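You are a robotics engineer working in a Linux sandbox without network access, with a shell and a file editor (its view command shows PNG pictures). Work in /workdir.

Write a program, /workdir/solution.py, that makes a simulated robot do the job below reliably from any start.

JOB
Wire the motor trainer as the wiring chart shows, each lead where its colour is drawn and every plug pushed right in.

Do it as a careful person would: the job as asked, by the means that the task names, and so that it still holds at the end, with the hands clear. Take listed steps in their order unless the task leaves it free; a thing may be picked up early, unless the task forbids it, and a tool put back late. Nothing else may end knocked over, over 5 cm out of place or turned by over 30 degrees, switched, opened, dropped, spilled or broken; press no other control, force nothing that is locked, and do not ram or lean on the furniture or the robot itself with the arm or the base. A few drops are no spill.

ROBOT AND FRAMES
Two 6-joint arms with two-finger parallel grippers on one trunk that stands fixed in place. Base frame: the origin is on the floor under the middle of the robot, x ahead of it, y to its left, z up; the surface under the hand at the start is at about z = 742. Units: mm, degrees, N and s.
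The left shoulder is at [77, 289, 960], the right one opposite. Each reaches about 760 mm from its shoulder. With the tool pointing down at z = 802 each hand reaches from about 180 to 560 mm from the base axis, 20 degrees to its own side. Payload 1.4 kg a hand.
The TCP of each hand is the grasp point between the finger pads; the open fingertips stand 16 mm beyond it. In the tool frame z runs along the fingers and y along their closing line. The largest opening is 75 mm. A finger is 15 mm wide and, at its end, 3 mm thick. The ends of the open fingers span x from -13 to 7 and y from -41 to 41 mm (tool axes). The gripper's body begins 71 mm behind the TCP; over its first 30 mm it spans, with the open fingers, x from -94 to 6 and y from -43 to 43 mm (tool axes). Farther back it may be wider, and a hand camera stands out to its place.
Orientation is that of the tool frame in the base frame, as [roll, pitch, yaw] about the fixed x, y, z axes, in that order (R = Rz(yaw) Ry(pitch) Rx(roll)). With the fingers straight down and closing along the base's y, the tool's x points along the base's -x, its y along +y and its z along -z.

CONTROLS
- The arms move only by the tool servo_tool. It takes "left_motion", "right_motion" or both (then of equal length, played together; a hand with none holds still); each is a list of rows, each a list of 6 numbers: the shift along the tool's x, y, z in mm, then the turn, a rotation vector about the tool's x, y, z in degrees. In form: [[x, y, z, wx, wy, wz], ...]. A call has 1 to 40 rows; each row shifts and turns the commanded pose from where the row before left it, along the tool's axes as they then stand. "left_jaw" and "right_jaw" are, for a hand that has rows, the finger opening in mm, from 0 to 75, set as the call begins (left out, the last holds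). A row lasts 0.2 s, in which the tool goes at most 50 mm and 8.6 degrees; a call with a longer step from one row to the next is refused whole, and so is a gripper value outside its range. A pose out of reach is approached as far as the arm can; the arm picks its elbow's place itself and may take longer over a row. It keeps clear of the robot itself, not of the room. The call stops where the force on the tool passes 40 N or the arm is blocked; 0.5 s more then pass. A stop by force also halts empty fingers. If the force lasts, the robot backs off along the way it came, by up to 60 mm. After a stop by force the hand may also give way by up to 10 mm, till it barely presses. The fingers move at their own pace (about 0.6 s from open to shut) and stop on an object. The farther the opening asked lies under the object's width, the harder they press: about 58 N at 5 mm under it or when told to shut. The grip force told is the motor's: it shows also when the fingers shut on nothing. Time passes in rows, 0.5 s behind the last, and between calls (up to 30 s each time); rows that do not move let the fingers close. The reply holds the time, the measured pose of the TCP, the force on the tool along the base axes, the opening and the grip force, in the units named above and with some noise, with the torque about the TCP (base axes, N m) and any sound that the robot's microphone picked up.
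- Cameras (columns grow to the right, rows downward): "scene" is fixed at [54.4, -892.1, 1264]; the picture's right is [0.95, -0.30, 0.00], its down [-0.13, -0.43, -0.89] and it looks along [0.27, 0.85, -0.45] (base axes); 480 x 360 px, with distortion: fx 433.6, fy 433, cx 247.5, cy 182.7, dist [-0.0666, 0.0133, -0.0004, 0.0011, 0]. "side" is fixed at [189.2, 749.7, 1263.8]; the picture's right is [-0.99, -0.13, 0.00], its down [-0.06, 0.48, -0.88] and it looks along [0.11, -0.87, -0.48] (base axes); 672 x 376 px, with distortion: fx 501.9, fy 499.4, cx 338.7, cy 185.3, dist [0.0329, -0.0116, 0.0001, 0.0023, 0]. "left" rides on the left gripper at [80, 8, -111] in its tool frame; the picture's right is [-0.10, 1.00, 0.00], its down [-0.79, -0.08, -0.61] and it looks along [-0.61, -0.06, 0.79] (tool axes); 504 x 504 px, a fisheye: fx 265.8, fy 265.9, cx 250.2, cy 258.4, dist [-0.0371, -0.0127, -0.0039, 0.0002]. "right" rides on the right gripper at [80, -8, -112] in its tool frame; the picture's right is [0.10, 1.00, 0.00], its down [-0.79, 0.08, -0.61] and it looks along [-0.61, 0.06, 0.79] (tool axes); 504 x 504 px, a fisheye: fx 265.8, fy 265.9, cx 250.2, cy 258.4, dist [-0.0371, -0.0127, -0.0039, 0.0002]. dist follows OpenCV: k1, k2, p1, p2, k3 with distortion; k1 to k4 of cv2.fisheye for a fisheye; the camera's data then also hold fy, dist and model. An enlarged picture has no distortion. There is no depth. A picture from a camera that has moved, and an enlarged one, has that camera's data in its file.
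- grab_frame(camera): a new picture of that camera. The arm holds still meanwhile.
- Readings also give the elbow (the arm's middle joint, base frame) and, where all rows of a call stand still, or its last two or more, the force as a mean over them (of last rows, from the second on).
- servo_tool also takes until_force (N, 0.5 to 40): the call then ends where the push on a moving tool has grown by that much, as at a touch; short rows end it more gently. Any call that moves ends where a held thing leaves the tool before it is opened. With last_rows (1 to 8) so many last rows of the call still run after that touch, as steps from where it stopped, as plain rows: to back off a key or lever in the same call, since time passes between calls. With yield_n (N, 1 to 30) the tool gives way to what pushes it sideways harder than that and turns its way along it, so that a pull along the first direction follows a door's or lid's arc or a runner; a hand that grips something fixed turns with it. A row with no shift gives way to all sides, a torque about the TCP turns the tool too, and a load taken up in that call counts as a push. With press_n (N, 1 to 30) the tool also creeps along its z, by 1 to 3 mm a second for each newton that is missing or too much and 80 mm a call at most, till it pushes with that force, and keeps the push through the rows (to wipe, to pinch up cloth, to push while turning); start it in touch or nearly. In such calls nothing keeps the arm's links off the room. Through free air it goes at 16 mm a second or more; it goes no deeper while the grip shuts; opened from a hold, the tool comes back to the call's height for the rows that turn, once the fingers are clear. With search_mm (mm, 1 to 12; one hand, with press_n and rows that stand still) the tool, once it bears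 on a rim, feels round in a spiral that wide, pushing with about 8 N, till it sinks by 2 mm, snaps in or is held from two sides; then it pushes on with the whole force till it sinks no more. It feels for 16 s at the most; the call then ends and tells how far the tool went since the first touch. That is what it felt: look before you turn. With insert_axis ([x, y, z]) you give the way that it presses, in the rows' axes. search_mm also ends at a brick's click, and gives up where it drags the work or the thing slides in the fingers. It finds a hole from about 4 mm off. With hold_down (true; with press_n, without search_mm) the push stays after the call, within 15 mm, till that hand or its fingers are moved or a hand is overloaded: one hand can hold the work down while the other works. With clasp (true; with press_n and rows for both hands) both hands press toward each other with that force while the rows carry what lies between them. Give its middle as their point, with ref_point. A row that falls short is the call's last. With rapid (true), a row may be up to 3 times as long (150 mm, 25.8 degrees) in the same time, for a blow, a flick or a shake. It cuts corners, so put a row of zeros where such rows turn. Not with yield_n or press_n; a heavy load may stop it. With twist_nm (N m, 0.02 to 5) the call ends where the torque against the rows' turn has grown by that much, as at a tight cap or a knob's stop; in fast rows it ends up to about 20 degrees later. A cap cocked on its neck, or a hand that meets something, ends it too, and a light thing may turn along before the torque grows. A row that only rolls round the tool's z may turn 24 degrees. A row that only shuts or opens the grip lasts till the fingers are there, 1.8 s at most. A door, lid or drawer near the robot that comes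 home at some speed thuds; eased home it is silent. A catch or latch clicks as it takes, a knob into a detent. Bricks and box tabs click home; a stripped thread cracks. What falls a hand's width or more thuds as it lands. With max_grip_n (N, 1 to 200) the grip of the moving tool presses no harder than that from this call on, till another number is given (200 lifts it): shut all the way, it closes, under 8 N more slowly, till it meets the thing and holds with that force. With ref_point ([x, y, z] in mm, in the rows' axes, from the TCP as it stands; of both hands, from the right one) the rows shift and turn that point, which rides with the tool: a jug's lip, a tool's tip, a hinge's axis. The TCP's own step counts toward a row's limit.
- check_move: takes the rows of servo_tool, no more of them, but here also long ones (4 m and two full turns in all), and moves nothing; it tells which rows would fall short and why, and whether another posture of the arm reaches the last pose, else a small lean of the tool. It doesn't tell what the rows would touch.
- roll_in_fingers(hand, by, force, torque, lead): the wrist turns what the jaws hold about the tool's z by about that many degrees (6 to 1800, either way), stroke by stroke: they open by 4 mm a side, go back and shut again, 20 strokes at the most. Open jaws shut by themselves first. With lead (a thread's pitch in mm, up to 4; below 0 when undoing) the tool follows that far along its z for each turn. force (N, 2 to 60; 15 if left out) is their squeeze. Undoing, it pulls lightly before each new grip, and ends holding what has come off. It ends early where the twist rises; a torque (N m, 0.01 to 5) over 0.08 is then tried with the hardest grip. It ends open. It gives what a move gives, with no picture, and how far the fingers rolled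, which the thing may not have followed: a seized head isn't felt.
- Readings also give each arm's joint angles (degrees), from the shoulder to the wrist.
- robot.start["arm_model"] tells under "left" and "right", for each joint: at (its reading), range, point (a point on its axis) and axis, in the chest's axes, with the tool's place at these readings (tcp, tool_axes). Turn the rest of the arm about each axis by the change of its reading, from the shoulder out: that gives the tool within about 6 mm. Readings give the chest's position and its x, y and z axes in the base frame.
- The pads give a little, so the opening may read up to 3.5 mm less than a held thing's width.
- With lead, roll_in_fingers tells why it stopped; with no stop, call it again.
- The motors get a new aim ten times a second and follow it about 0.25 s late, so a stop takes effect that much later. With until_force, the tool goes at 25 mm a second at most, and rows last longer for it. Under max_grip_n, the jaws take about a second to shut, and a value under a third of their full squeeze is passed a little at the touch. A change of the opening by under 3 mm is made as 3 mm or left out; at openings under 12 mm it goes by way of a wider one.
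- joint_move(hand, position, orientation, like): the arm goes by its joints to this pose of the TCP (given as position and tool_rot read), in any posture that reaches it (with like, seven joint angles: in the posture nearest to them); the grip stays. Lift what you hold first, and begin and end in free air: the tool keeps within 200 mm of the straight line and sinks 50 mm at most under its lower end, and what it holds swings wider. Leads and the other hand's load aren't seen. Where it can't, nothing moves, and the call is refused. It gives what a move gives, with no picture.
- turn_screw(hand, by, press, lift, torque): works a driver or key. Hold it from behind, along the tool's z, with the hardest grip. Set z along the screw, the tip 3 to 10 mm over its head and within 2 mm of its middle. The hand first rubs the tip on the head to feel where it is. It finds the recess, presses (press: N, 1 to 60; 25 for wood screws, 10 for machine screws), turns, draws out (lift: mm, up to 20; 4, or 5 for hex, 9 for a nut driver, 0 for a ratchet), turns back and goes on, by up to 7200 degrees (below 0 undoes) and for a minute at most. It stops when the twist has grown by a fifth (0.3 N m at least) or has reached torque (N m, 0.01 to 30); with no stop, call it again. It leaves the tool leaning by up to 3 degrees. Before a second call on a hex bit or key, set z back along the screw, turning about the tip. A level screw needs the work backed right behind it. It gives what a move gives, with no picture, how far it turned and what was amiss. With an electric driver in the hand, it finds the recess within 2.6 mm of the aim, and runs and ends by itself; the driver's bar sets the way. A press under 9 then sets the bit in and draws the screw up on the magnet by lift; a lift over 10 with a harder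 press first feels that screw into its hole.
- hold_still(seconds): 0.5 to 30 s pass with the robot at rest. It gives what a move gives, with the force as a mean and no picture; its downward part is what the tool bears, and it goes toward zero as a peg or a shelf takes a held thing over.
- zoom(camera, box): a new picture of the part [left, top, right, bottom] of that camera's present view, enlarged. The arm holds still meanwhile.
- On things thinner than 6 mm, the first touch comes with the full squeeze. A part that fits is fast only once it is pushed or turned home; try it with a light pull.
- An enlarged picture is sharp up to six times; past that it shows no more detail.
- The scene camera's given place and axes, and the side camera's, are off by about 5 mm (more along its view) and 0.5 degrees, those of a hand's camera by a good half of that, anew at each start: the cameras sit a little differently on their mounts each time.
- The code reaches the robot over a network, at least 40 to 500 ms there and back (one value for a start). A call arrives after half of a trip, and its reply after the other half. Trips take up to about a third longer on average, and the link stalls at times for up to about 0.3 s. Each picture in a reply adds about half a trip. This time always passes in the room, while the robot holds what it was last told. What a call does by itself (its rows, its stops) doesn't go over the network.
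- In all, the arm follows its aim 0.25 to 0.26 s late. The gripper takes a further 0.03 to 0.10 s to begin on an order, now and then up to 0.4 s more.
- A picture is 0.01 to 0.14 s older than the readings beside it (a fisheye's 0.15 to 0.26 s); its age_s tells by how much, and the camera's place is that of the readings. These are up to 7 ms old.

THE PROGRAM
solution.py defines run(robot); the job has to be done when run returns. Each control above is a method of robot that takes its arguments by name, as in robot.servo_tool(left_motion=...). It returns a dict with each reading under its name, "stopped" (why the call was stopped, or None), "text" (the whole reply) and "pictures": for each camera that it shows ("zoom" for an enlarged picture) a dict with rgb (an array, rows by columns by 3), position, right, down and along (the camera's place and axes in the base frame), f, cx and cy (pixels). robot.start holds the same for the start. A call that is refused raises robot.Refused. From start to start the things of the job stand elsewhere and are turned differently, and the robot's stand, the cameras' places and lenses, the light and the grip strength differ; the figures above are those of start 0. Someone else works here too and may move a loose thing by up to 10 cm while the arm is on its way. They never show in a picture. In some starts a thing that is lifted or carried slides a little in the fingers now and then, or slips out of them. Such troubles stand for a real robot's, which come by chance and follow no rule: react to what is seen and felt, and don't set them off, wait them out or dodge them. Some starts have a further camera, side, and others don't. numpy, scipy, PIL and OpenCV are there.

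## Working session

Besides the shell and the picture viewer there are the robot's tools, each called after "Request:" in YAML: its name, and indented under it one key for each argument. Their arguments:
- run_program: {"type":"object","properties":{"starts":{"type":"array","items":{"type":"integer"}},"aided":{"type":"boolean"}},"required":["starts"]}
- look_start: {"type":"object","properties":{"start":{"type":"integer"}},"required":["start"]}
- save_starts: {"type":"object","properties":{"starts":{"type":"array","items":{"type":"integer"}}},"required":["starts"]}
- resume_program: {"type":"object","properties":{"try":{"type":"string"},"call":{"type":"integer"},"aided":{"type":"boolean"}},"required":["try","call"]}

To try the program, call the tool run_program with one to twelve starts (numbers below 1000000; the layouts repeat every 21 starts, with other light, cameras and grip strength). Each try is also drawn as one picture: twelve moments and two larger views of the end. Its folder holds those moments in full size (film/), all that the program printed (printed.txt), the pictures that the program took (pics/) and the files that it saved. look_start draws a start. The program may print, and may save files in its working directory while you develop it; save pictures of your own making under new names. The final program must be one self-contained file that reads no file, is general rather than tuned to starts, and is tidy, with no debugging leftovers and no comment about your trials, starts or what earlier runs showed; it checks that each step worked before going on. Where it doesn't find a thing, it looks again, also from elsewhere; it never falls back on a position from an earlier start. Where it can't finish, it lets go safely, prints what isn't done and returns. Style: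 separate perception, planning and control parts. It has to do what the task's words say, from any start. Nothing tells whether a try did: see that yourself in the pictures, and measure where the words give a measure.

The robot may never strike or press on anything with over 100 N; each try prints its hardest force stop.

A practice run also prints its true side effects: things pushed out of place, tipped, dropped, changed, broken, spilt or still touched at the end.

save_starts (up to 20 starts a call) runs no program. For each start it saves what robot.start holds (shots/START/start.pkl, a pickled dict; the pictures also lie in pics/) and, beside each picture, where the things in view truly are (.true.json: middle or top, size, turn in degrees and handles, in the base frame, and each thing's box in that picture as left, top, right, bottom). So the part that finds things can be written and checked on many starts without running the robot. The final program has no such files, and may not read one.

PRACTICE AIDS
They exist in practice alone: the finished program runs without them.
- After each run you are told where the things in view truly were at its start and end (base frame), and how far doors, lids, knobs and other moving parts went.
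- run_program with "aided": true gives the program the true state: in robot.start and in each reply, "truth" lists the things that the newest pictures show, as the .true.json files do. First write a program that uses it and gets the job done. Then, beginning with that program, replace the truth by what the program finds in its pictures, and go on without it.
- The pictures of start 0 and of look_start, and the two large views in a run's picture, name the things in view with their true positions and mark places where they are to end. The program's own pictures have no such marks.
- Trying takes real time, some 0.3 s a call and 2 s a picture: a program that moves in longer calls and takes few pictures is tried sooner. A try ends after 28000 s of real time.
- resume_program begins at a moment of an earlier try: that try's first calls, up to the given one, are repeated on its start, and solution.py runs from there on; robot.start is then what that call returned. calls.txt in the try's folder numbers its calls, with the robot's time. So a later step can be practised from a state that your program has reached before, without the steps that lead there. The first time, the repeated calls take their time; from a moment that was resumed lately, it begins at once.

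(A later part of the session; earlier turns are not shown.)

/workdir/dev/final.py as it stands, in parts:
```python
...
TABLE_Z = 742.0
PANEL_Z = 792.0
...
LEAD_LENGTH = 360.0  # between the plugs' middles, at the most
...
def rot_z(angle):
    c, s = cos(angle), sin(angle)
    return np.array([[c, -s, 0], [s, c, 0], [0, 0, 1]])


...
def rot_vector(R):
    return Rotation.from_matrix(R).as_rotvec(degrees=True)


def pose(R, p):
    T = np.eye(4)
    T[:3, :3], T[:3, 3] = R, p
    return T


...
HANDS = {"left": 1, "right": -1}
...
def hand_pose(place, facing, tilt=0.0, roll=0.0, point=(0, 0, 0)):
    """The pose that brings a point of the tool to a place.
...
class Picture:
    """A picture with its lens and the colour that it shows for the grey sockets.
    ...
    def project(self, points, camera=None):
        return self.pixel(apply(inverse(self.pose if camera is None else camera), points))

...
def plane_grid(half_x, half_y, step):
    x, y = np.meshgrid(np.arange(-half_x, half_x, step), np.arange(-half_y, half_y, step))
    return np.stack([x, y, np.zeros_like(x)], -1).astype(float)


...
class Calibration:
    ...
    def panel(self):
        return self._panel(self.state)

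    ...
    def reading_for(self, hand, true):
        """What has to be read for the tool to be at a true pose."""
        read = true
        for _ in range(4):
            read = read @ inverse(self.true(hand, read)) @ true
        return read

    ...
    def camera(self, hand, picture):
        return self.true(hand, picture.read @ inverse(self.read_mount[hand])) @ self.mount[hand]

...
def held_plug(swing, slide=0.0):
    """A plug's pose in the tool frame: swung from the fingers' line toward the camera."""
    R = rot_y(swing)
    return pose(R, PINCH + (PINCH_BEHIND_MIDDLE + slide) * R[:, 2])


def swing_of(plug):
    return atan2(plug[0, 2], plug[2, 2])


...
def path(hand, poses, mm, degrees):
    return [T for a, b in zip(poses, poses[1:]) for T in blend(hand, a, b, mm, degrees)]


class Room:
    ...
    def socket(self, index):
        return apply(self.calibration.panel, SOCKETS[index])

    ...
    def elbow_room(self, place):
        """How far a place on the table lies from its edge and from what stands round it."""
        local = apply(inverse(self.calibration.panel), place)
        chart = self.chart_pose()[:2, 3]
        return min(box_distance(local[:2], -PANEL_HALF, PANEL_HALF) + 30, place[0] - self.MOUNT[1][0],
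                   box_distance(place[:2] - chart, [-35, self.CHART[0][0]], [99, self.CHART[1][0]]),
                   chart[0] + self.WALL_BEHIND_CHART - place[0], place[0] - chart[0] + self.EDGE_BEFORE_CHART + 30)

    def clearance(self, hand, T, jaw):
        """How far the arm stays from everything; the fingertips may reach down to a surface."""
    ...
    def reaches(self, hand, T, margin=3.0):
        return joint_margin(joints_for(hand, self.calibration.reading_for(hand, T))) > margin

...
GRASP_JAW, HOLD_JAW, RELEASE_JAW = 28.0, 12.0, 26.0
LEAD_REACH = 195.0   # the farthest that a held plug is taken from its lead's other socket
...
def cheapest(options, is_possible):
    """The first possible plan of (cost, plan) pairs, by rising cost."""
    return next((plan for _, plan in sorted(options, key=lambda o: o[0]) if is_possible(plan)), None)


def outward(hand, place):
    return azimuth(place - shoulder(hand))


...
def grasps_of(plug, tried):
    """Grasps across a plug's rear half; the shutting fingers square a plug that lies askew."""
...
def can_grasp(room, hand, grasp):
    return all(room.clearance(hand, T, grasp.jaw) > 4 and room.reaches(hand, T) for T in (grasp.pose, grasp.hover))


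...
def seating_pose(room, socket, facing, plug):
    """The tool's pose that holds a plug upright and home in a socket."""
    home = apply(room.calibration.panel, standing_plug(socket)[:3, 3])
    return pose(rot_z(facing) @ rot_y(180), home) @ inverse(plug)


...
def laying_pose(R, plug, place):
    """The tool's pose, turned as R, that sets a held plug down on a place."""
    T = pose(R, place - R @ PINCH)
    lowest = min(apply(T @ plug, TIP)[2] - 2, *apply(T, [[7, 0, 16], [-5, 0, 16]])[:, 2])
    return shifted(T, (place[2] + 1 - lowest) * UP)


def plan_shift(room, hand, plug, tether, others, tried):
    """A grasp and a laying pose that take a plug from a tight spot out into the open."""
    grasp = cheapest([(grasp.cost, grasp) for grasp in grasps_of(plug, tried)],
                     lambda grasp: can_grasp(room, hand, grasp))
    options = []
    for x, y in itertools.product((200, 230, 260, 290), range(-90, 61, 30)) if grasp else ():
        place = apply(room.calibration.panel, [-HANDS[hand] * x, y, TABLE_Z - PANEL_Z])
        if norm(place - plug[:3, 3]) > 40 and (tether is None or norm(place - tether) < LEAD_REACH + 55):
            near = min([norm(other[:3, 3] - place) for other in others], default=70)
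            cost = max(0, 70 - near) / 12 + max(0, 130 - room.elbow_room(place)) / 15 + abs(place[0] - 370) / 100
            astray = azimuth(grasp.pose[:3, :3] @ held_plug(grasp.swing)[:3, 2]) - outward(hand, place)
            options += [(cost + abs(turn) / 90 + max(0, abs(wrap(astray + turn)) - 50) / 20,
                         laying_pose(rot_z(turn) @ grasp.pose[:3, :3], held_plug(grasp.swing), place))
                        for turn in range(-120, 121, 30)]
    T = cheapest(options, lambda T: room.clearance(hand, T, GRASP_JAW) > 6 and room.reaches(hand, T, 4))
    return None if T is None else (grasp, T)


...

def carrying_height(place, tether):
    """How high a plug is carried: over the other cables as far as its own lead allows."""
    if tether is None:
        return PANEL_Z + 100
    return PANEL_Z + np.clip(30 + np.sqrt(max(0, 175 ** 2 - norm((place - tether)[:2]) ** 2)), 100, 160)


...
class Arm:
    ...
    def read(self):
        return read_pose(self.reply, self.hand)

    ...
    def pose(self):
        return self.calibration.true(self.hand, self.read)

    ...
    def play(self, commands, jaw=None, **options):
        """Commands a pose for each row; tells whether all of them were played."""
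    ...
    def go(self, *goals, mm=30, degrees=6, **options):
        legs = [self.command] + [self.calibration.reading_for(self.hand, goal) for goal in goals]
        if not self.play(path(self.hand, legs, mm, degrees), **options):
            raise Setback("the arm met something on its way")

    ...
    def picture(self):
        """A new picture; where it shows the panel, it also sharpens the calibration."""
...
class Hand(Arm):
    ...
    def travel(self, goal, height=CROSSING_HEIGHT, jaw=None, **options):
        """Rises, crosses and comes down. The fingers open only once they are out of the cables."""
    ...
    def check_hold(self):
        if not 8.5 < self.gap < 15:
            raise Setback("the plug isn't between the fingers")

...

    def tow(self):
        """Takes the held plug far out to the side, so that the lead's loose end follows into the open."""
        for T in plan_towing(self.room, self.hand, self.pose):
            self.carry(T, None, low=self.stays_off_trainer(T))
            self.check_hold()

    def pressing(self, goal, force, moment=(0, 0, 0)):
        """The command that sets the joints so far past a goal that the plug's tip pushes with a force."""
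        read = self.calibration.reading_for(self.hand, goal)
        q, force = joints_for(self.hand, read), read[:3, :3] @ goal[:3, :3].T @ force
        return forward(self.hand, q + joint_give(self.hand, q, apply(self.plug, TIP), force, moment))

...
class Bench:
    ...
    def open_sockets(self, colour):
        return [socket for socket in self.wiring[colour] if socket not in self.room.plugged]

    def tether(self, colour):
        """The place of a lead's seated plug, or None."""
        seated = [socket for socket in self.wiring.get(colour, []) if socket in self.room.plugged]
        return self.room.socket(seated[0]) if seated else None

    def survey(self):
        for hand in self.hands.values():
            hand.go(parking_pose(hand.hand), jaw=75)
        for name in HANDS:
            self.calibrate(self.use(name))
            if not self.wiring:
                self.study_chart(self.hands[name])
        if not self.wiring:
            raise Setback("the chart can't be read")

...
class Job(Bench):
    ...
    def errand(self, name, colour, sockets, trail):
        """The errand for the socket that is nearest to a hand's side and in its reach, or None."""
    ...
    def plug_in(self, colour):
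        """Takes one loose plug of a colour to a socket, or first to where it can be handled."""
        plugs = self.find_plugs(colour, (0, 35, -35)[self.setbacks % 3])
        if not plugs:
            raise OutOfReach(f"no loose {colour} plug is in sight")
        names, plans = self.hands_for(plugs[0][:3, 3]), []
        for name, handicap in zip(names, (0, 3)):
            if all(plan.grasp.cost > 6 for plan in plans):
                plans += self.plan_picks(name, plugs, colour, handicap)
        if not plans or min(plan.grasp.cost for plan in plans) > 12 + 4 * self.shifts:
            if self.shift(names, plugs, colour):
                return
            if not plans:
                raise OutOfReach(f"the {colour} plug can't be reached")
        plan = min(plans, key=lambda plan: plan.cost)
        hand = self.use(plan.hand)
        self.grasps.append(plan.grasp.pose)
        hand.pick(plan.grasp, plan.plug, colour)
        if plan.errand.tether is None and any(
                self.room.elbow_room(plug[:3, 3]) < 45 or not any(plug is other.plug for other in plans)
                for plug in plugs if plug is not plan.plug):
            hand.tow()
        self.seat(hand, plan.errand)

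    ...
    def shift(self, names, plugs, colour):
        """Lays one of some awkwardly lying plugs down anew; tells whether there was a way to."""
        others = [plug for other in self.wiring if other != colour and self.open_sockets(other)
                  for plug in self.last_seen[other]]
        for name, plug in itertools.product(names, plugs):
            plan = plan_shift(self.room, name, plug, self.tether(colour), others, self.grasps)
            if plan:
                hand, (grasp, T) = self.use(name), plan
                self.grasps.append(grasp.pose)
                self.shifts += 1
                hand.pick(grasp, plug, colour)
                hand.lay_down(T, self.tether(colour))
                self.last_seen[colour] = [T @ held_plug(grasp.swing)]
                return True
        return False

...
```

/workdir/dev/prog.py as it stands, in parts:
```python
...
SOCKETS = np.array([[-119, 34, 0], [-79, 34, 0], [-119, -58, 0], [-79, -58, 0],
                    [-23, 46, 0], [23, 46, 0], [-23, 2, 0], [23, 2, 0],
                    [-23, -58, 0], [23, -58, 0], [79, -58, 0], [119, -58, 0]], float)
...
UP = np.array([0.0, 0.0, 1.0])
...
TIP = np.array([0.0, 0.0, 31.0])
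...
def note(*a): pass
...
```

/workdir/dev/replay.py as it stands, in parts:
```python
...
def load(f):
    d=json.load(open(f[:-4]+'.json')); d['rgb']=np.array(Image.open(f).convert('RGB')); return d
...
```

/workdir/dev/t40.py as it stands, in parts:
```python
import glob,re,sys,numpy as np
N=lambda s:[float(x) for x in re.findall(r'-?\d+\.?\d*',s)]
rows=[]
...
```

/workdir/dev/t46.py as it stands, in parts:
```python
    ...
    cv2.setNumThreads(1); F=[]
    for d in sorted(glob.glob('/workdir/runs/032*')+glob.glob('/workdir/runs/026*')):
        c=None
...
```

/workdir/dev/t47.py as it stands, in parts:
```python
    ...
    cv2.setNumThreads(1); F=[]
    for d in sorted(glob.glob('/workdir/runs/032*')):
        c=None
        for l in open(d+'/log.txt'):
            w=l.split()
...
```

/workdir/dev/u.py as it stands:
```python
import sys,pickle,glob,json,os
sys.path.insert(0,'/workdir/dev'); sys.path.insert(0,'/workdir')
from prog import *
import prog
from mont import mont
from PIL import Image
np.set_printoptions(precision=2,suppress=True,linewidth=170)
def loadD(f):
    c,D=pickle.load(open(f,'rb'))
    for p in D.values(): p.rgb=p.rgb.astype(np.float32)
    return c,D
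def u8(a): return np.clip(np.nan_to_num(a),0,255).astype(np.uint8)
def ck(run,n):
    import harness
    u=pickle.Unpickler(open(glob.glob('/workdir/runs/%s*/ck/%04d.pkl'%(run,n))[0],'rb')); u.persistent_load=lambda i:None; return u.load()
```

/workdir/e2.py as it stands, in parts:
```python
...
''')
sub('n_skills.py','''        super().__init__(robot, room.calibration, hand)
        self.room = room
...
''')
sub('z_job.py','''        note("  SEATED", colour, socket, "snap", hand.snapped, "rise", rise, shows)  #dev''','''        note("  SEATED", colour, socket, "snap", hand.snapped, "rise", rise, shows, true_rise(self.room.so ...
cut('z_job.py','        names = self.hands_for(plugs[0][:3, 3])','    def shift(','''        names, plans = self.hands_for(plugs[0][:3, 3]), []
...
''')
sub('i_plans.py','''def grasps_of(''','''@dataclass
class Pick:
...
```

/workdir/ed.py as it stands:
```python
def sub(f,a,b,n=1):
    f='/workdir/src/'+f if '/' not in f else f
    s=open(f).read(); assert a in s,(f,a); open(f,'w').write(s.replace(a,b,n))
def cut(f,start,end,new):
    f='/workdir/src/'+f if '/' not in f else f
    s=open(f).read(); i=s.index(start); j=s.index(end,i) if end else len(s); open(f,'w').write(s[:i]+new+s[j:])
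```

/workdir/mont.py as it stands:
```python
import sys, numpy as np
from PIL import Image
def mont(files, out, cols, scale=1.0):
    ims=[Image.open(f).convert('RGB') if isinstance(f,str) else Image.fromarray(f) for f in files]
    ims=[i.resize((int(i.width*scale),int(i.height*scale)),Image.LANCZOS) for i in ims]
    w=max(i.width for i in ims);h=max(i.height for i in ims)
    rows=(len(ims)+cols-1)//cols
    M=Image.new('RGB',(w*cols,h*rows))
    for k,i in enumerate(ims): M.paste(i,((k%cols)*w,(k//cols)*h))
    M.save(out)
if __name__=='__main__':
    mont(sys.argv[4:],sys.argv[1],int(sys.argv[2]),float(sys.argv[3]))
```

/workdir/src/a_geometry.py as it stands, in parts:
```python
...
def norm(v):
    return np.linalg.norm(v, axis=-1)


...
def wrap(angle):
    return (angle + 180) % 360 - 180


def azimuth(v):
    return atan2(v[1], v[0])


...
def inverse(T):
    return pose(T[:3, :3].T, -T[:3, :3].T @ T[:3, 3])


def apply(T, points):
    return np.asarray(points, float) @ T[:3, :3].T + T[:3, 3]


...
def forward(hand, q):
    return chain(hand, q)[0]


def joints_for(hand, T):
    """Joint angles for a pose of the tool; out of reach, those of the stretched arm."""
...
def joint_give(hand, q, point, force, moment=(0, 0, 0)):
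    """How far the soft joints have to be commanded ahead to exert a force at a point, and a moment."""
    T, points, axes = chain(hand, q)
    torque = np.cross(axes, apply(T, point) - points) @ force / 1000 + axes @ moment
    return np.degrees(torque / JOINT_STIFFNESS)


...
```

```bash
cd /workdir; python3 mont.py v/a.png 3 1.2 runs/034_start114/film/09_214s.png runs/034_start114/film/10_252s.png runs/034_start114/pics/133_left.png runs/034_start114/pics/150_left.png runs/034_start114/pics/153_left.png runs/034_start114/pics/176_left.png
```

```text
(no output)
```

View /workdir/v/a.png

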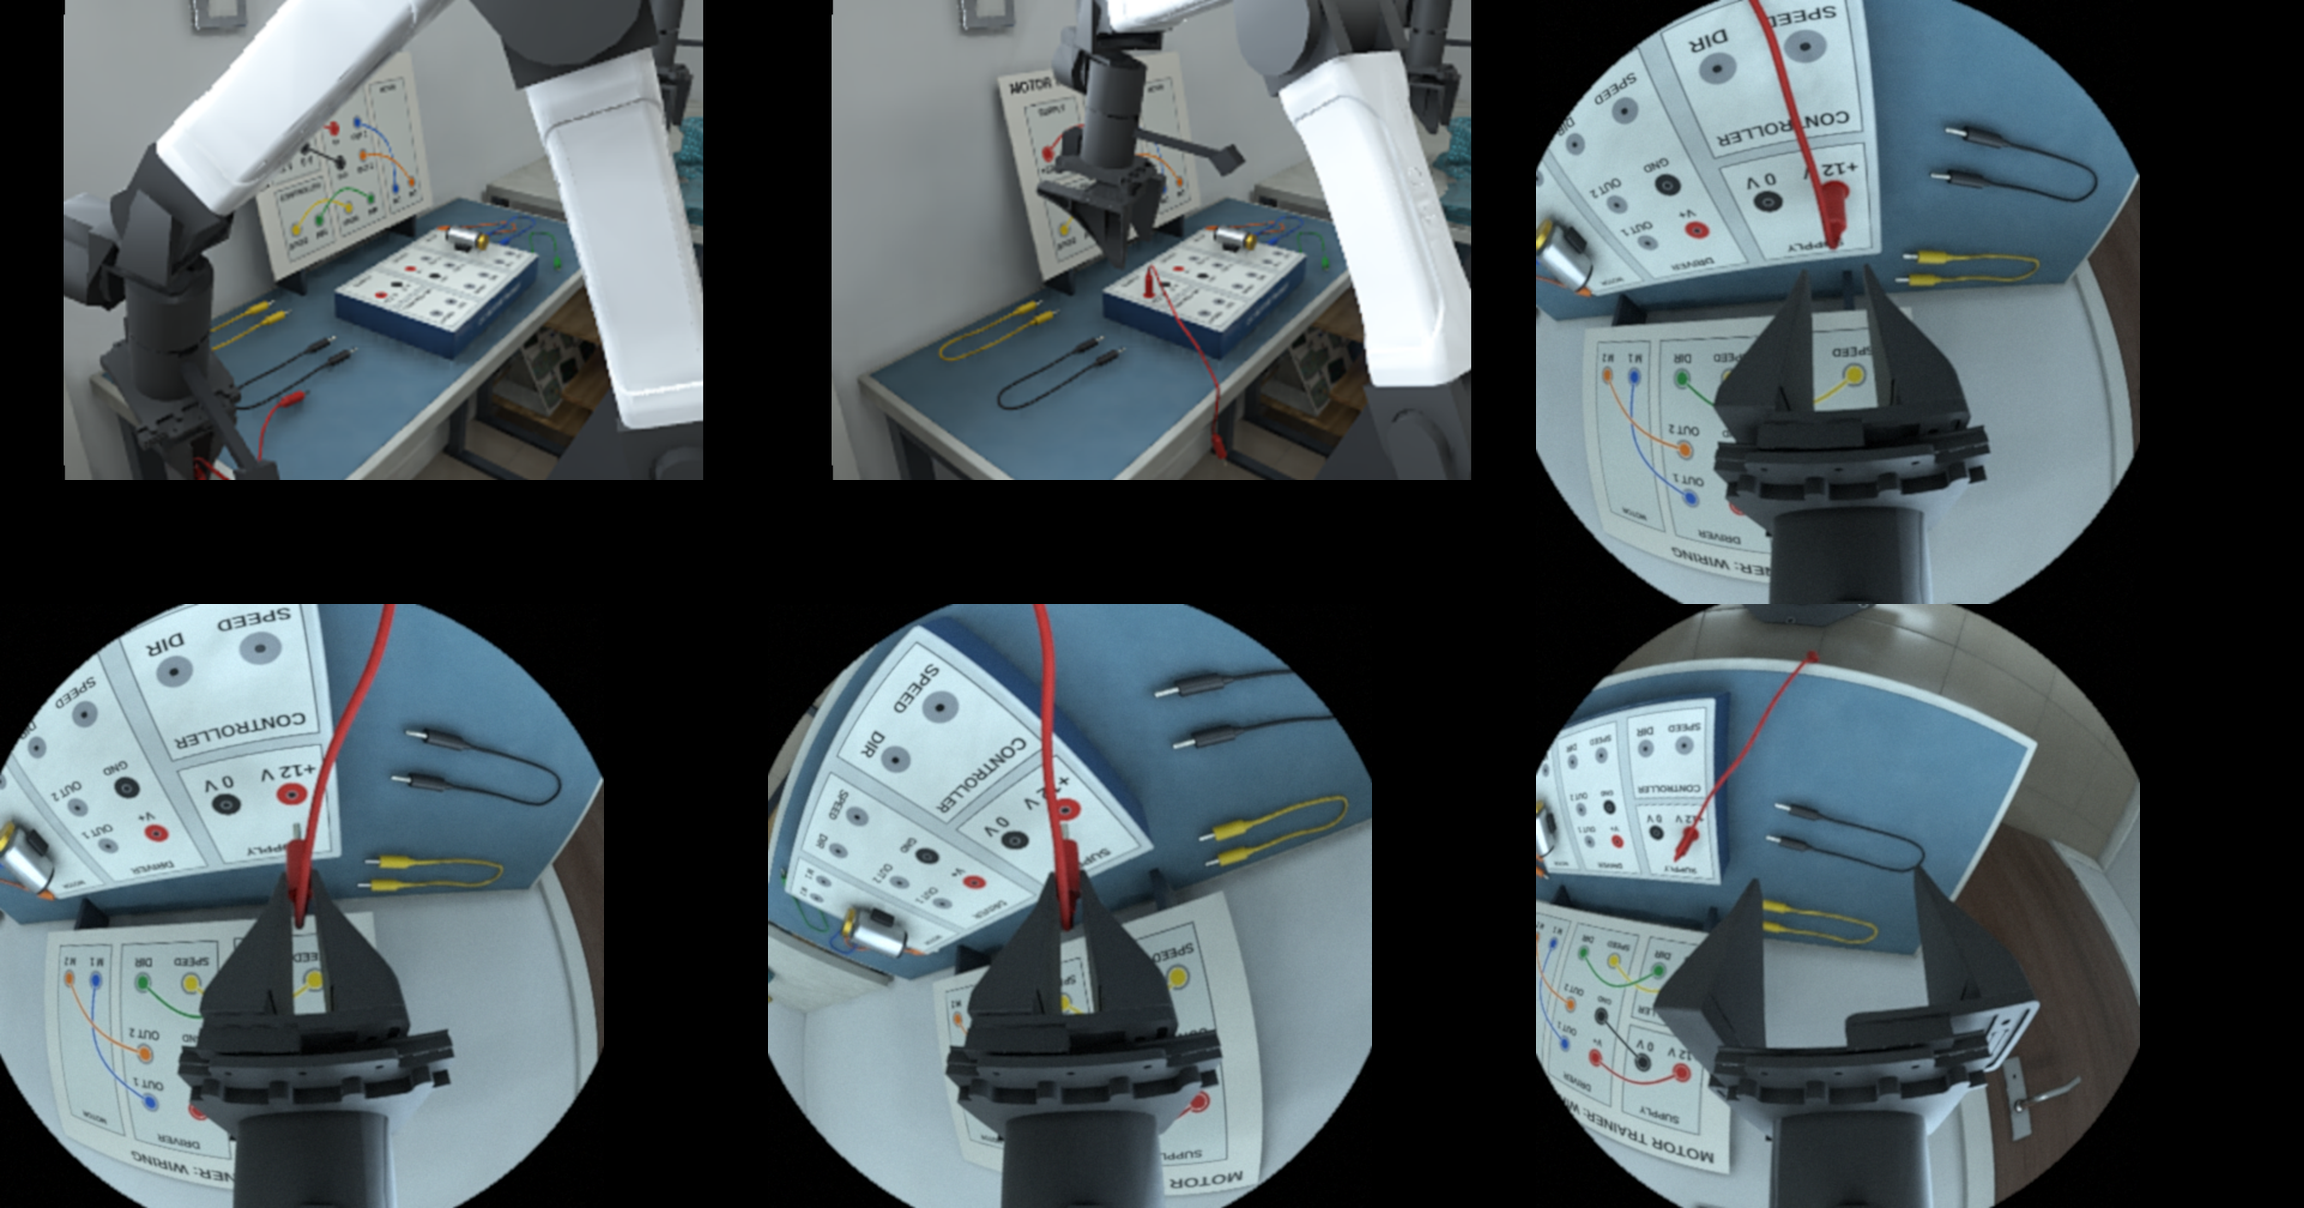

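```bash
cd /workdir/dev; cat > t49.py <<'EOF'
from u import *
import re
rows=[]
for d in sorted(glob.glob('/workdir/runs/032*')+glob.glob('/workdir/runs/026*')):
    seen=set(); job=None
    for l in open(d+'/log.txt'):
        w=l.split()
        if len(w)>3 and w[1]=='==' and w[2]=='plug': c=w[3]; n=int(w[0])
        if len(w)>3 and w[1]=='plugs' and w[3]!='[]':
            try: job=ck(os.path.basename(d),n)
            except Exception as e: continue
            s=[k for k,v in job.room.plugged.items() if v==c]
            if not s or c in seen: continue
            seen.add(c); v=[float(x) for x in re.findall(r'-?\d+\.?\d*',re.sub(r'np\.\w+','',l.split(c)[1]))][:5]
            p=apply(inverse(job.calibration.panel),v[:3]); t=SOCKETS[s[0]]
            rows.append((norm((p-t)[:2]),v[4],abs(p[0]),p[1],s[0],wrap(v[3]-azimuth(np.array(v[:3])-job.room.socket(s[0])))))
R=np.array(rows); print(len(R))
for lo in range(40,320,30):
    m=(R[:,0]>=lo)&(R[:,0]<lo+30)
    if m.any(): print(lo,m.sum(),'pitch',np.percentile(R[m,1],[10,50,90]),'|x|',np.percentile(R[m,2],[10,50,90]),'|dir|',np.percentile(abs(R[m,5]),[10,50,90]))
print(np.unique(R[:,4],return_counts=True))
job=ck('034_start114',141); import replay
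P=Picture(replay.load('/workdir/runs/034_start114/pics/176_left.png')); P.pose=job.calibration.camera('left',P)
g=plane_grid(600,700,2.0)+[500,0,742]; px=P.project(g)
for u in [(2035-1536,745-604),(1920-1536,953-604),(1700-1536,665-604)]:
    i=np.unravel_index(norm(px-np.array(u)/1.2).argmin(),px.shape[:2]); print(g[i])
print(job.room.chart[:3,3],job.calibration.panel[:3,3])
EOF
python3 t49.py
```

```text
101
70 10 pitch [ 8. 19. 43.] |x| [172.9 180.7 192.2] |dir| [20.1 42.  57.8]
100 36 pitch [ 6. 17. 34.] |x| [166.3 183.3 205.1] |dir| [30.  45.4 67.4]
130 23 pitch [ 8.2 17.  19.8] |x| [161.  199.6 226.3] |dir| [29.7 35.7 78.7]
160 28 pitch [ 5.9 14.  19.9] |x| [181.7 195.3 228.6] |dir| [27.5 32.6 47.2]
190 4 pitch [-0.4  9.  12.1] |x| [198.  209.4 229.8] |dir| [ 7.6 16.  26.8]
(array([ 0.,  1.,  2.,  9., 10., 11.]), array([22, 20, 18, 17, 13, 11]))
[364. 360. 742.]
[728. 358. 742.]
[360.  18. 742.]
[ 692.  -119.4  926.7] [492.2 -88.4 792. ]
```

```bash
cd /workdir; cat > /tmp/e3.py <<'EOF'
import sys; sys.path.insert(0,'/workdir')
from ed import *
cut('i_plans.py','def plan_shift(','def carrying_height','''def open_places(room, hand, others):
    """(cost, place) pairs for laying a plug down on a hand's side, apart from other plugs."""
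    for x, y in itertools.product((200, 230, 260, 290), range(-90, 91, 30)):
        place = apply(room.calibration.panel, [-HANDS[hand] * x, y, TABLE_Z - PANEL_Z])
        near = min([norm(other[:3, 3] - place) for other in others], default=70)
        yield max(0, 70 - near) / 12 + max(0, 130 - room.elbow_room(place)) / 15 + abs(place[0] - 370) / 100, place


def plan_shift(room, hand, plug, tether, others, tried):
    """A grasp and a laying pose that take a plug from a tight spot out into the open."""
    grasp = cheapest([(grasp.cost, grasp) for grasp in grasps_of(plug, tried)],
                     lambda grasp: can_grasp(room, hand, grasp))
    options = []
    for cost, place in open_places(room, hand, others) if grasp else ():
        if norm(place - plug[:3, 3]) > 40 and (tether is None or norm(place - tether) < LEAD_REACH + 55):
            astray = azimuth(grasp.pose[:3, :3] @ held_plug(grasp.swing)[:3, 2]) - outward(hand, place)
            options += [(cost + abs(turn) / 90 + max(0, abs(wrap(astray + turn)) - 50) / 20,
                         laying_pose(rot_z(turn) @ grasp.pose[:3, :3], held_plug(grasp.swing), place))
                        for turn in range(-120, 121, 30)]
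    T = cheapest(options, lambda T: room.clearance(hand, T, GRASP_JAW) > 6 and room.reaches(hand, T, 4))
    return None if T is None else (grasp, T)


def plan_towing(room, hand, T, errand, others):
    """Poses from which a lead hangs free by its held plug, and then trails its other end down in the open."""
    socket, options = room.socket(errand.socket), []
    for (cost, place), turn, tilt in itertools.product(open_places(room, hand, others), range(-90, 91, 30), (0, 20, 40)):
        way = [hand_pose(np.r_[(place + share * (socket - place))[:2], TABLE_Z + height], outward(hand, place) + turn, tilt)
               for share, height in ((0, LEAD_LENGTH + 20), (0, LEAD_LENGTH - 30), (0.6, 220))]
        options.append((cost + norm(rot_vector(T[:3, :3].T @ way[0][:3, :3])) / 60, way))
    return cheapest(options, lambda way: all(room.reaches(hand, T, 8) and room.clearance(hand, T, HOLD_JAW) > 20
                                             for T in way))


''')
cut('n_skills.py','    def tow(self','    def pressing(','''    def tow(self, errand, others):
        """Lifts the held plug's lead off the table, and lays its other end down in the open."""
        way = plan_towing(self.room, self.hand, self.pose, errand, others)
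        note("TOW", way and apply(inverse(self.calibration.panel), way[0][:3, 3]), way and way[0][:3, 3])  #dev
        if way:
            self.travel(way[0], way[0][2, 3], mm=20)
            self.play([self.command] * 10)
            self.picture()  #dev
            self.go(*way[1:], mm=10)
            self.picture()  #dev
            self.check_hold()
            errand.trail = way[0][:3, 3]

''')
sub('z_job.py','''        others = [plug for other in self.wiring if other != colour and self.open_sockets(other)
                  for plug in self.last_seen[other]]
''','')
sub('z_job.py','self.tether(colour), others, self.grasps','self.tether(colour), self.other_plugs(colour), self.grasps')
sub('y_search.py','''    def survey(self):''','''    def other_plugs(self, colour):
        """The loose plugs of the other leads, as they were last seen."""
        return [plug for other in self.wiring if other != colour and self.open_sockets(other)
                for plug in self.last_seen[other]]

    def survey(self):''')
sub('z_job.py','''            hand.tow()
''','''            hand.tow(plan.errand, self.other_plugs(colour))
''')
sub('z_job.py','''        hand.tow()
''','''        errand.tether = None
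        hand.tow(errand, self.other_plugs(colour))
''')
EOF
python3 /tmp/e3.py; python3 build.py; python3 dev/lint.py dev/final.py | head -3
```

```text
unused globals []
unused members ['draw_out']
unknown attrs {'x', 'fun', 'jac'}
```

Request:
resume_program:
  try: "032_start114"
  call: 106

```text
start 114: the program ran to its end; ended at 355 s after 100 calls; force stops 0; side effects: none; picture: runs/035_start114/film.png
truly, at the start (base frame, mm): red patch lead middle [462.0, 220.0, 745.0]; red plug middle [427.0, 129.0, 748.0], turned -8.0 degrees; red plug middle [468.0, 123.0, 748.0], turned -8.0 degrees; black patch lead middle [541.0, 231.0, 745.0]; black plug middle [508.0, 140.0, 748.0], turned -6.0 degrees; black plug middle [550.0, 135.0, 748.0], turned 169.0 degrees; yellow patch lead middle [684.0, 214.0, 745.0]; yellow plug middle [653.0, 122.0, 748.0], turned -4.0 degrees; yellow plug middle [695.0, 118.0, 748.0], turned -4.0 degrees; green patch lead middle [459.0, -378.0, 745.0]; green plug middle [397.0, -303.0, 748.0], turned -157.0 degrees; green plug middle [435.0, -284.0, 748.0], turned 29.0 degrees; blue patch lead middle [540.0, -423.0, 746.0]; blue plug middle [518.0, -328.0, 748.0], turned 0.0 degrees; blue plug middle [561.0, -329.0, 748.0], turned -1.0 degrees; orange patch lead middle [580.0, -384.0, 745.0]
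truly, at the end (base frame, mm): red patch lead middle [523.0, -38.0, 828.0]; red plug middle [540.0, -59.0, 806.0], turned -149.0 degrees; red plug middle [523.0, 36.0, 803.0], turned -22.0 degrees; black patch lead middle [541.0, 231.0, 745.0]; black plug middle [508.0, 140.0, 748.0], turned -6.0 degrees; black plug middle [550.0, 135.0, 748.0], turned 169.0 degrees; yellow patch lead middle [684.0, 214.0, 745.0]; yellow plug middle [653.0, 122.0, 748.0], turned -4.0 degrees; yellow plug middle [695.0, 118.0, 748.0], turned -4.0 degrees; green patch lead middle [459.0, -378.0, 745.0]; green plug middle [397.0, -303.0, 748.0], turned -157.0 degrees; green plug middle [435.0, -284.0, 748.0], turned 29.0 degrees; blue patch lead middle [540.0, -423.0, 746.0]; blue plug middle [518.0, -328.0, 748.0], turned 0.0 degrees; blue plug middle [561.0, -329.0, 748.0], turned -1.0 degrees; orange patch lead middle [580.0, -384.0, 745.0]
```

```bash
cd /workdir; ./lg 035_start114 | grep -vE "desc|ends| held|scan|pitches|frees|grey|track|fix|chi" | cut -c1-170 | head -70; ./hp 3 500 035_start114:120 035_start114:122 035_start114:124 035_start114:143 035_start114:146 035_start114:149
```

```text
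 114 tip [1.4 -0.1 -14.4] [-0.5 0. -8.3] None
 115 tip [2.4 0.1 -12.3] [0.6 -1.1 -13.7] None
 116 HEARD pop
 116 tip [63.7 -28.7 96. ] [1.3 -1.3 -0.2] pop
 117 TOW [-290. -30. 330.] [450.5 200.5 1122. ]
 125 holds 22.61 for 24.0 facing 9.84 [-2.5 -0.8 -7.2] sure 0.99
 125 == present red 0 t=221 {}
 127 line 0 [1.1 -0.6 -0.1 -0. 0. -0.1]
 133 tip [-1.7 1. -7. ] [-2.3 1.3 3.9] None
 134 tip [-3. 0.1 -13.3] [1.1 -0.3 9.8] None
 135 tip [-4.2 -0.1 -19.4] [1.5 -1.2 15.6] snap
 141 rise 0 red 0.59 0.77 0.9
 141 SEATED red 0 snap True rise 0.59 True []
 141 == after t=244 {0: 'red'}
 145 fits red [(([419., 176., 752.]), 66, 10, 0.9)]
 145 grasp left [419. 175.7 752.2] jaw 28.0 swing -49.79 cost 1.0 facing 66.04
 148 hover [0.7 -1.1 -1. -0.4 -2.4 0. ] 0.89 0.38
 152 down [0.8 -0.1 -2.4] [-0.9 0.1 0.6]
 154 shut [0. -0.5 -3.6] 11.4 54.8
 155 == picked red t=266 {0: 'red'}
 155 PIVOT -49.79 to 40 [-183.1 -20. 38. ]
 158 loose 11.6 6.7
 159 push 1.5 lag 6.49 [6.4 1.5 -0. 0.1 0.8 -0.2] [4. -0.1 0.1]
 160 push 2.67 lag 3.79 [3.8 0.9 -1.2 0. 0.7 -0.3] [1.1 1.8 1.6]
 161 push 3.35 lag 2.65 [2.8 1.1 -1.5 -0.1 0.5 -0.2] [0.2 3.7 0.5]
 162 push 3.83 lag -12.71 [-12. 1. 2.7 -0.2 -1.9 0.9] [3.9 -0.3 -0.3]
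 163 push 1.54 lag -1.74 [-0.7 -0.2 2. 0.1 0.6 0.1] [1.2 -0.2 0.2]
 164 push 1.23 lag 4.39 [3.5 -1. -3. -0.7 1.7 -0.7] [-0.3 1.8 0.1]
 165 push 2.02 lag 3.19 [2.6 -0.4 -2.2 -0.6 1.2 -0.5] [-2.1 2. 0.3]
 166 push 2.59 lag 1.93 [1.4 -0.5 -1.4 -0.4 0.8 -0.4] [-0.8 2.2 0.1]
 171 holds 28.54 for 36.91 facing 2.7 [-4.7 -0.1 -1.4] sure 1.0
 171 PIVOT 28.54 to 40 [-181.2 -20. 32.1]
 174 loose 11.6 8.0
 175 push 1.5 lag 4.28 [2.1 -1.6 -3.7 0.1 0.1 -0.5] [-0.8 3.2 1.1]
 176 push 2.27 lag 3.16 [0.9 -1.6 -3.1 0.1 -0. -0.7] [3.3 4.3 -0.6]
 177 push 2.84 lag 2.65 [0.6 -1.6 -2.6 0.1 -0.1 -0.7] [-0.3 3.4 0.3]
 178 push 3.31 lag 0.95 [-0.8 -1.9 -1.5 0.3 -0.2 -0.2] [-1.5 2.7 0.1]
 179 push 3.49 lag -0.84 [-2.3 -2.1 -0.2 0.4 -0.3 0.1] [-1.5 2.5 0.8]
 180 push 3.33 lag -0.94 [-2.4 -2.2 -0.1 0.4 -0.3 0.2] [-0.7 1.7 -0.2]
 185 holds 32.13 for 41.51 facing 2.68 [-7.4 1.4 -1.4] sure 0.94
 188 holds 38.55 for 32.13 facing -27.33 [-4.5 0.1 -2.6] sure 0.63
 191 holds 39.56 for 32.13 facing -47.34 [-3.7 0. -3.2] sure 0.68
 191 == present red 4 t=331 {0: 'red'}
 193 line 0 [1.5 -0.4 0.1 -0.1 0.1 0.1]
 199 tip [-1.4 0.7 -6.6] [1.1 0.4 4.2] None
 200 tip [-3. 1. -14.3] [-1.8 1.3 9.7] None
 201 STOP left stopped in row 14 (left hand): the arm was blocked; the commanded pose is now the measured one [-0.2 0.4 2.8]
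 201 tip [-1.7 -1. -13. ] [-0.2 0.4 2.8] None
 206 rise 4 red 3.15 0.91 1.0
 206 SEATED red 4 snap False rise 3.15 True []
 206 END real 346 cpu 12
```

View /workdir/v/a.png

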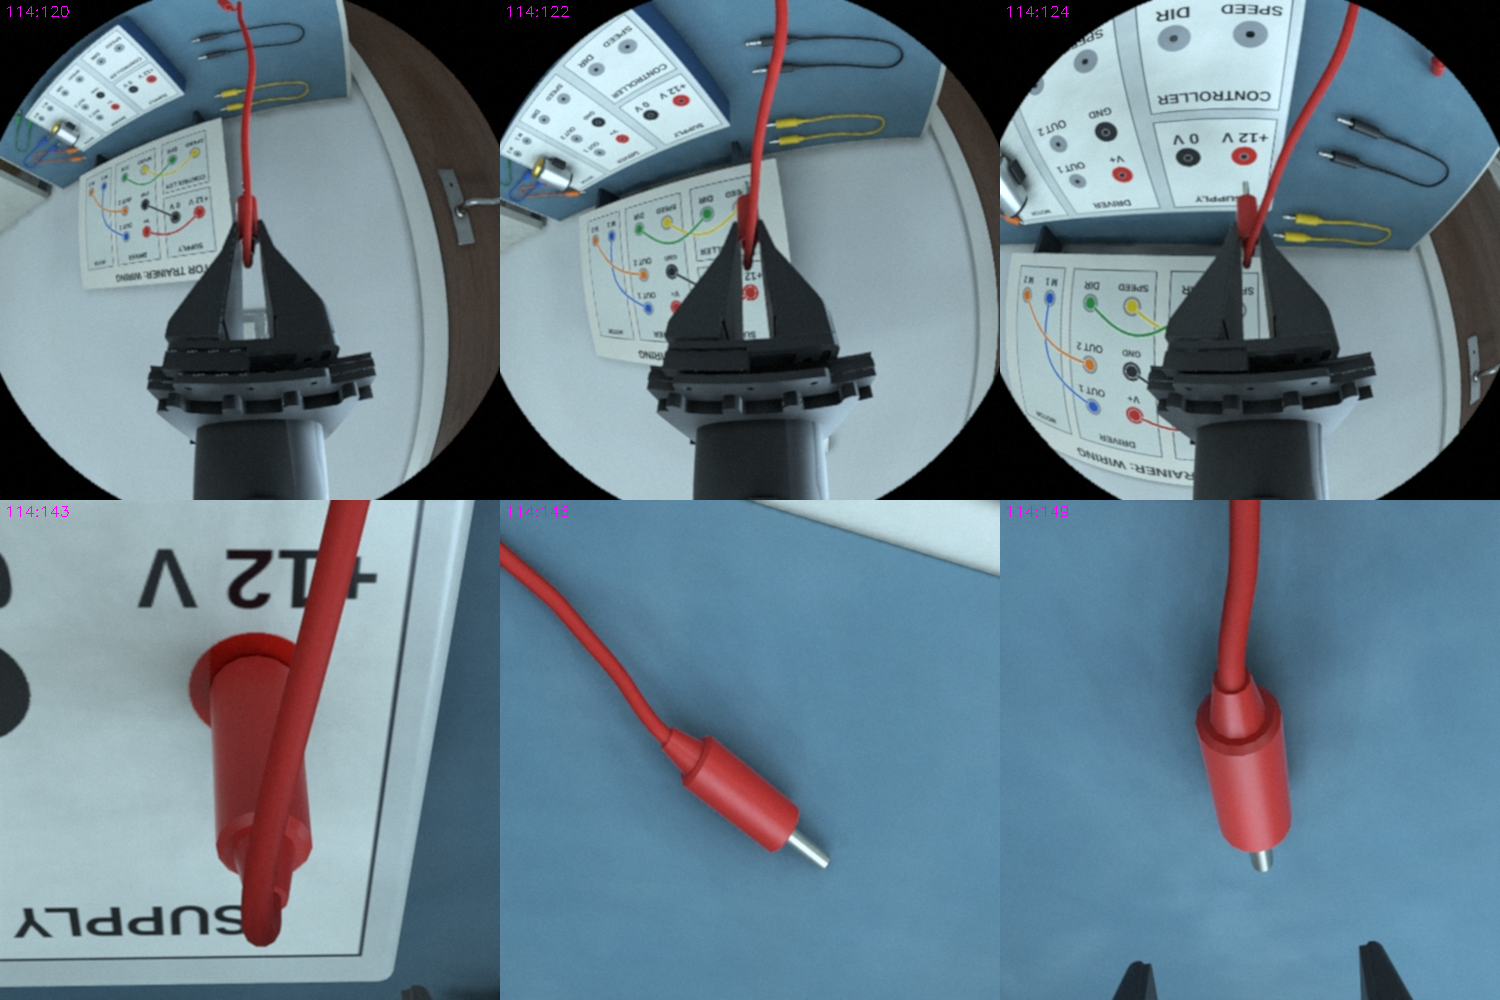

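```bash
cd /workdir; for r in runs/032* runs/026*; do grep -A12 "STOP" $r/log.txt | grep -E "STOP|SEATED" | cut -c1-110 | sed "s|^|${r:5:3}_${r:14} |"; done | head -50; grep -h SEATED runs/032*/log.txt | grep -c "snap True"; grep  SEATED runs/032*/log.txt | grep "snap False" | cut -c1-120
```

```text
032_107  470 STOP right stopped in row 4 (right hand): the force on the tool changed by as much as was asked; the comm
032_108  150 STOP left stopped in row 5 (left hand): the arm was blocked; the commanded pose is now the measured one [
032_108  155   SEATED red 4 snap False rise 0.23 True [('T', 0.0)]
032_108  543 STOP right stopped in row 10 (right hand): the held thing left the tool; the commanded pose is now the me
032_114  101 STOP left stopped in row 12 (left hand): the held thing left the tool; the commanded pose is now the meas
032_114  387 STOP left stopped in row 2 (left hand): the force on the tool changed by as much as was asked; the comman
032_116  137 STOP left stopped in row 3 (left hand): the force on the tool changed by as much as was asked; the comman
032_116  326 STOP left stopped in row 7 (left hand): the arm was blocked; the commanded pose is now the measured one [
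032_116  331   SEATED black 6 snap False rise 1.25 True []
032_116  522 STOP right stopped in row 2 (right hand): the force on the tool changed by as much as was asked; the comm
032_119  641 STOP right stopped in row 5 (right hand): the arm was blocked; the commanded pose is now the measured one
032_119  646   SEATED orange 7 snap False rise -0.44 True []
032_121  370 STOP left stopped in row 4 (left hand): the held thing left the tool; the commanded pose is now the measu
032_122  484 STOP right stopped in row 5 (right hand): the force on the tool passed its limit at 47 N (the readings ar
032_122  779 STOP right stopped in row 6 (right hand): the force on the tool passed its limit at 40 N (the readings ar
032_122  784   SEATED orange 7 snap True rise 1.41 True []
032_123  255 STOP left stopped in row 3 (left hand): the force on the tool changed by as much as was asked; the comman
032_123  540 STOP right stopped in row 14 (right hand): the arm was blocked; the commanded pose is now the measured on
032_123  545   SEATED green 3 snap True rise 0.35 True [('T', 0.0)]
032_123  621 STOP right stopped in row 9 (right hand): the held thing left the tool; the commanded pose is now the mea
032_124   34 STOP left None [-0.8  0.8  0.7]
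032_124  301 STOP right None [0.2 0.  1. ]
032_124  306 STOP right None [ 0.  -0.1  0.5]
032_124  307 STOP right None [ 8.1  1.  11.5]
032_124  454 STOP right None [ 1.5 -1.3  0.9]
026_105  108 STOP left stopped in row 5 (left hand): the held thing left the tool; the commanded pose is now the measu
026_105  140 STOP left stopped in row 2 (left hand): the held thing left the tool; the commanded pose is now the measu
026_105  246 STOP left stopped in row 34 (left hand): the force on the tool changed by as much as was asked; the comma
026_105  752 STOP left stopped in row 5 (left hand): the arm was blocked; the commanded pose is now the measured one [
026_105  757   SEATED red 4 snap False rise 2.75 True
026_105  769 STOP left stopped in row 4 (left hand): the arm was blocked; the commanded pose is now the measured one [
026_105  774   SEATED red 4 snap False rise 2.42 True
026_105  786 STOP left stopped in row 4 (left hand): the arm was blocked; the commanded pose is now the measured one [
026_105  791   SEATED red 4 snap False rise 2.47 True
026_106  245 STOP left stopped in row 5 (left hand): the held thing left the tool; the commanded pose is now the measu
026_109  130 STOP left stopped in row 5 (left hand): the arm was blocked; the commanded pose is now the measured one [
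026_109  135   SEATED red 4 snap False rise 8.97 True
026_109  248 STOP left stopped in row 10 (left hand): the force on the tool changed by as much as was asked; the comma
026_110  138 STOP left stopped in row 10 (left hand): the arm was blocked; the commanded pose is now the measured one 
026_110  143   SEATED red 4 snap False rise None True
026_110  213 STOP left stopped in row 6 (left hand): the arm was blocked; the commanded pose is now the measured one [
026_110  218   SEATED black 1 snap False rise -0.68 True
026_110  266 STOP left stopped in row 2 (left hand): the force on the tool changed by as much as was asked; the comman
026_112  291 STOP left stopped in row 2 (left hand): the held thing left the tool; the commanded pose is now the measu
026_113  344 STOP left stopped in row 3 (left hand): the force on the tool passed its limit at 42 N (the readings are 
026_113  522 STOP left stopped in row 8 (left hand): the held thing left the tool; the commanded pose is now the measu
026_118  400 STOP right stopped in row 4 (right hand): the arm was blocked; the commanded pose is now the measured one
026_118  405   SEATED green 3 snap False rise 10.58 True
026_118  579 STOP right stopped in row 6 (right hand): the held thing left the tool; the commanded pose is now the mea
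123
runs/032_start108/log.txt: 155   SEATED red 4 snap False rise 0.23 True [('T', 0.0)]
runs/032_start108/log.txt: 640   SEATED blue 5 snap False rise -0.11 True [('T', 0.0)]
runs/032_start116/log.txt: 331   SEATED black 6 snap False rise 1.25 True []
runs/032_start119/log.txt: 197   SEATED black 1 snap False rise 0.14 True [('T', 0.0)]
runs/032_start119/log.txt: 646   SEATED orange 7 snap False rise -0.44 True []
runs/032_start120/log.txt: 421   SEATED black 6 snap False rise 1.41 True [('T', 2.0)]
runs/032_start120/log.txt: 687   SEATED green 3 snap False rise 0.62 True [('T', 0.0)]
runs/032_start122/log.txt: 374   SEATED green 9 snap False rise 0.16 True [('T', 0.0)]
```

```bash
cd /workdir; for a in 032_start108:150 032_start116:326 032_start119:641 032_start123:540 026_start105:752 026_start105:769 026_start109:130 026_start118:400; do r=${a%:*}; n=${a#*:}; echo == $a; awk -v n=$n '$1>=n-5 && $1<=n' runs/$r/log.txt | grep -E " tip" | cut -c1-80; done; sed -n 198,203p runs/035_start114/calls.txt
```

```text
== 032_start108:150
 145     tip [  1.    1.5 -18.5] [-0.7  0.7 16. ] None
 146     tip [  0.6   1.5 -19.2] [-0.1 -0.5 19. ] None
 147     tip [  0.9   2.6 -22.2] [-0.3 -0.7 21.6] None
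 148     tip [ -0.4   3.7 -24.8] [ 1.2  0.2 23.3] None
 149     tip [ -2.1   2.2 -26.2] [-0.9  1.4 27. ] None
 150     tip [  0.3   0.1 -20.3] [ 0.6 -0.9  1.7] None
== 032_start116:326
 321     tip [-1.3  2.6 -8.2] [-2.2  1.2 17.9] None
 322     tip [-1.2  3.  -8.3] [-1.1 -0.1 18.2] None
 323     tip [-2.1  3.9 -8.5] [-2.   0.5 21. ] None
 324     tip [ -4.    5.2 -10.5] [-2.7 -0.5 23.7] None
 325     tip [ -5.1   5.9 -11.2] [ 0.8 -1.5 27.1] None
 326     tip [ 0.8  2.6 -7.3] [ 6.2 -3.3  5. ] None
== 032_start119:641
 636     tip [-2.1  0.4 -7.5] [ 0.7  0.7 18.5] None
 637     tip [-1.8 -0.2 -8.4] [ 0.8  0.4 22.5] None
 638     tip [-2.8 -0.1 -9.4] [-1.5 -1.2 23.7] None
 639     tip [ -4.4  -1.3 -11.5] [ 2.2  0.2 27.5] None
 640     tip [ -4.5  -3.8 -16.7] [-0.2 -0.4 29. ] None
 641     tip [-2.5  1.1 -6.9] [1.9 1.8 2.5] None
== 032_start123:540
 537     tip [-0.8 -1.2 -6.4] [-0.1 -0.2  4.8] None
 538     tip [ -3.1  -1.  -13.9] [-2.7 -2.2 10.7] None
 539     tip [ -5.3  -2.6 -17.5] [-1.8 -1.9 16.4] None
 540     tip [ -0.   -1.4 -16.1] [-0.1 -0.5  2.9] snap
== 026_start105:752
 747     tip [ -4.2   0.4 -16.4] [ 0.8  0.2 15.6] None
 748     tip [ -5.3   0.7 -19.8] [-1.1  1.  18.5] None
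 749     tip [ -7.6   1.3 -22.3] [-1.8  1.3 22.4] None
 750     tip [ -8.7   1.2 -23.5] [ 1.1  0.4 24.4] None
 751     tip [ -9.9   2.8 -29. ] [ 0.6 -0.7 26.2] None
 752     tip [ -1.1   0.8 -15.4] [-0.3  0.3  3.7] None
== 026_start105:769
 765     tip [ -6.2  -1.1 -19.8] [-0.6  1.5 18.9] None
 766     tip [ -7.9  -0.7 -21.7] [-0.1  1.7 22.6] None
 767     tip [-10.1   0.8 -24.7] [-1.7  2.8 25.6] None
 768     tip [-11.9   2.1 -29.4] [ 0.2  1.5 27.6] None
 769     tip [ -3.4  -0.3 -16.6] [-0.5  1.3  5. ] None
== 026_start109:130
 125     tip [-0.2 -0.7 -4.2] [-2.3  1.5  4.5] None
 126     tip [-0.6  0.2 -7.8] [-5.8  3.1 11.7] None
 127     tip [ -1.7   0.6 -10. ] [ 1.4  0.3 18.2] None
 128     tip [ -3.7   2.6 -13.3] [-0.4  0.1 21.9] None
 129     tip [ -6.1   2.8 -15. ] [-3.6  3.1 25.3] None
 130     tip [-1.2 -1.6 -6.9] [-1.4  1.2  1.8] None
== 026_start118:400
 395     tip [-0.5 -0.9 -8.8] [-1.3 -1.4 18.5] None
 396     tip [ -2.9  -3.9 -11.5] [-2.  -0.3 22.3] None
 397     tip [ -4.5  -5.6 -15.4] [-0.2 -0.2 24.7] None
 398     tip [ -5.2  -6.2 -17.3] [-2.2 -1.6 27.8] None
 399     tip [ -5.6  -6.4 -17.6] [-1.5  1.5 30.3] None
 400     tip [ 1.9 -0.5 -6.6] [-1.5  0.7  4. ] None
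198 340.0 s servo_tool
199 342.6 s servo_tool
200 346.4 s servo_tool
201 350.3 s servo_tool
202 351.3 s servo_tool
203 352.7 s servo_tool
```

```bash
cd /workdir/dev; cat > t50.py <<'EOF'
from u import *
import re
for run,n,F in [('035_start114',201,16),('032_start123',540,17),('032_start108',150,30),('032_start116',326,30),('032_start119',641,34),('026_start105',752,30),('026_start109',130,26),('026_start118',400,34)]:
    L=open('/workdir/runs/%s/log.txt'%run).read().split('\n'); L=[l.split() for l in L if l[:4].strip().isdigit() and int(l[:4])<n]
    p=[w for w in L if w[1:3]==['==','present']][-1]; f=float([w for w in L if w[1]=='holds'][-1][6])
    job=ck(run,int(p[0])); h=[h for h in job.hands.values() if h.plug is not None][0]
    T=seating_pose(job.room,int(p[4]),f,h.plug); q=joints_for(h.hand,job.calibration.reading_for(h.hand,T)); C=h.pressing(T,-F*UP)
    g=joint_give(h.hand,q,apply(h.plug,TIP),-F*UP)
    print(run,h.hand,p[4],'sw %.0f'%swing_of(h.plug),'q',q.round(),'give',g.round(1),'tool',(C[:3,3]-forward(h.hand,q)[:3,3]).round(),'ang %.0f'%norm(rot_vector(C[:3,:3].T@forward(h.hand,q)[:3,:3])))
EOF
python3 t50.py
```

```text
035_start114 left 4 sw 40 q [35. 56. 64. 20. 81. -9.] give [ 0.   6.7  4.1 11.   1.4 -0.1] tool [-72.  53. -99.] ang 22
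032_start123 right 3 sw 38 q [47. 44. 85. 12. 97. 10.] give [ 0.   6.6  4.3 12.4 -1.1 -0.1] tool [-67. -65. -92.] ang 22
032_start108 left 4 sw 25 q [ 33.  62.  46.  73.  63. -97.] give [ 0.  10.4  5.4  0.1  7.6  0.3] tool [ -37.   44. -105.] ang 15
032_start116 left 6 sw 23 q [ 29.  58.  56.  57.  73. -50.] give [ 0.  10.4  5.6  2.   3.3 -0.6] tool [-83.  61. -99.] ang 24
032_start119 right 7 sw 11 q [ 49.  54.  60.  67.  77. -90.] give [ 0.  11.1  6.  -0.7 -1.9 -0.1] tool [ -56.  -44. -104.] ang 17
026_start105 left 4 sw 32 q [ 50.  48.  73.  41. 118.  64.] give [ 0.  10.7  6.5 10.6 -8.4 -0.8] tool [ -89.   58. -110.] ang 26
026_start109 left 4 sw 31 q [ 36.  63.  46.  57.  63. -62.] give [0.  9.9 5.5 6.6 6.7 0.2] tool [ -57.   68. -110.] ang 23
026_start118 right 3 sw 26 q [ 51.  39.  90.  29. 104.  28.] give [ 0.  11.1  7.1 12.1 -4.7  0.2] tool [-94. -98. -98.] ang 31
```

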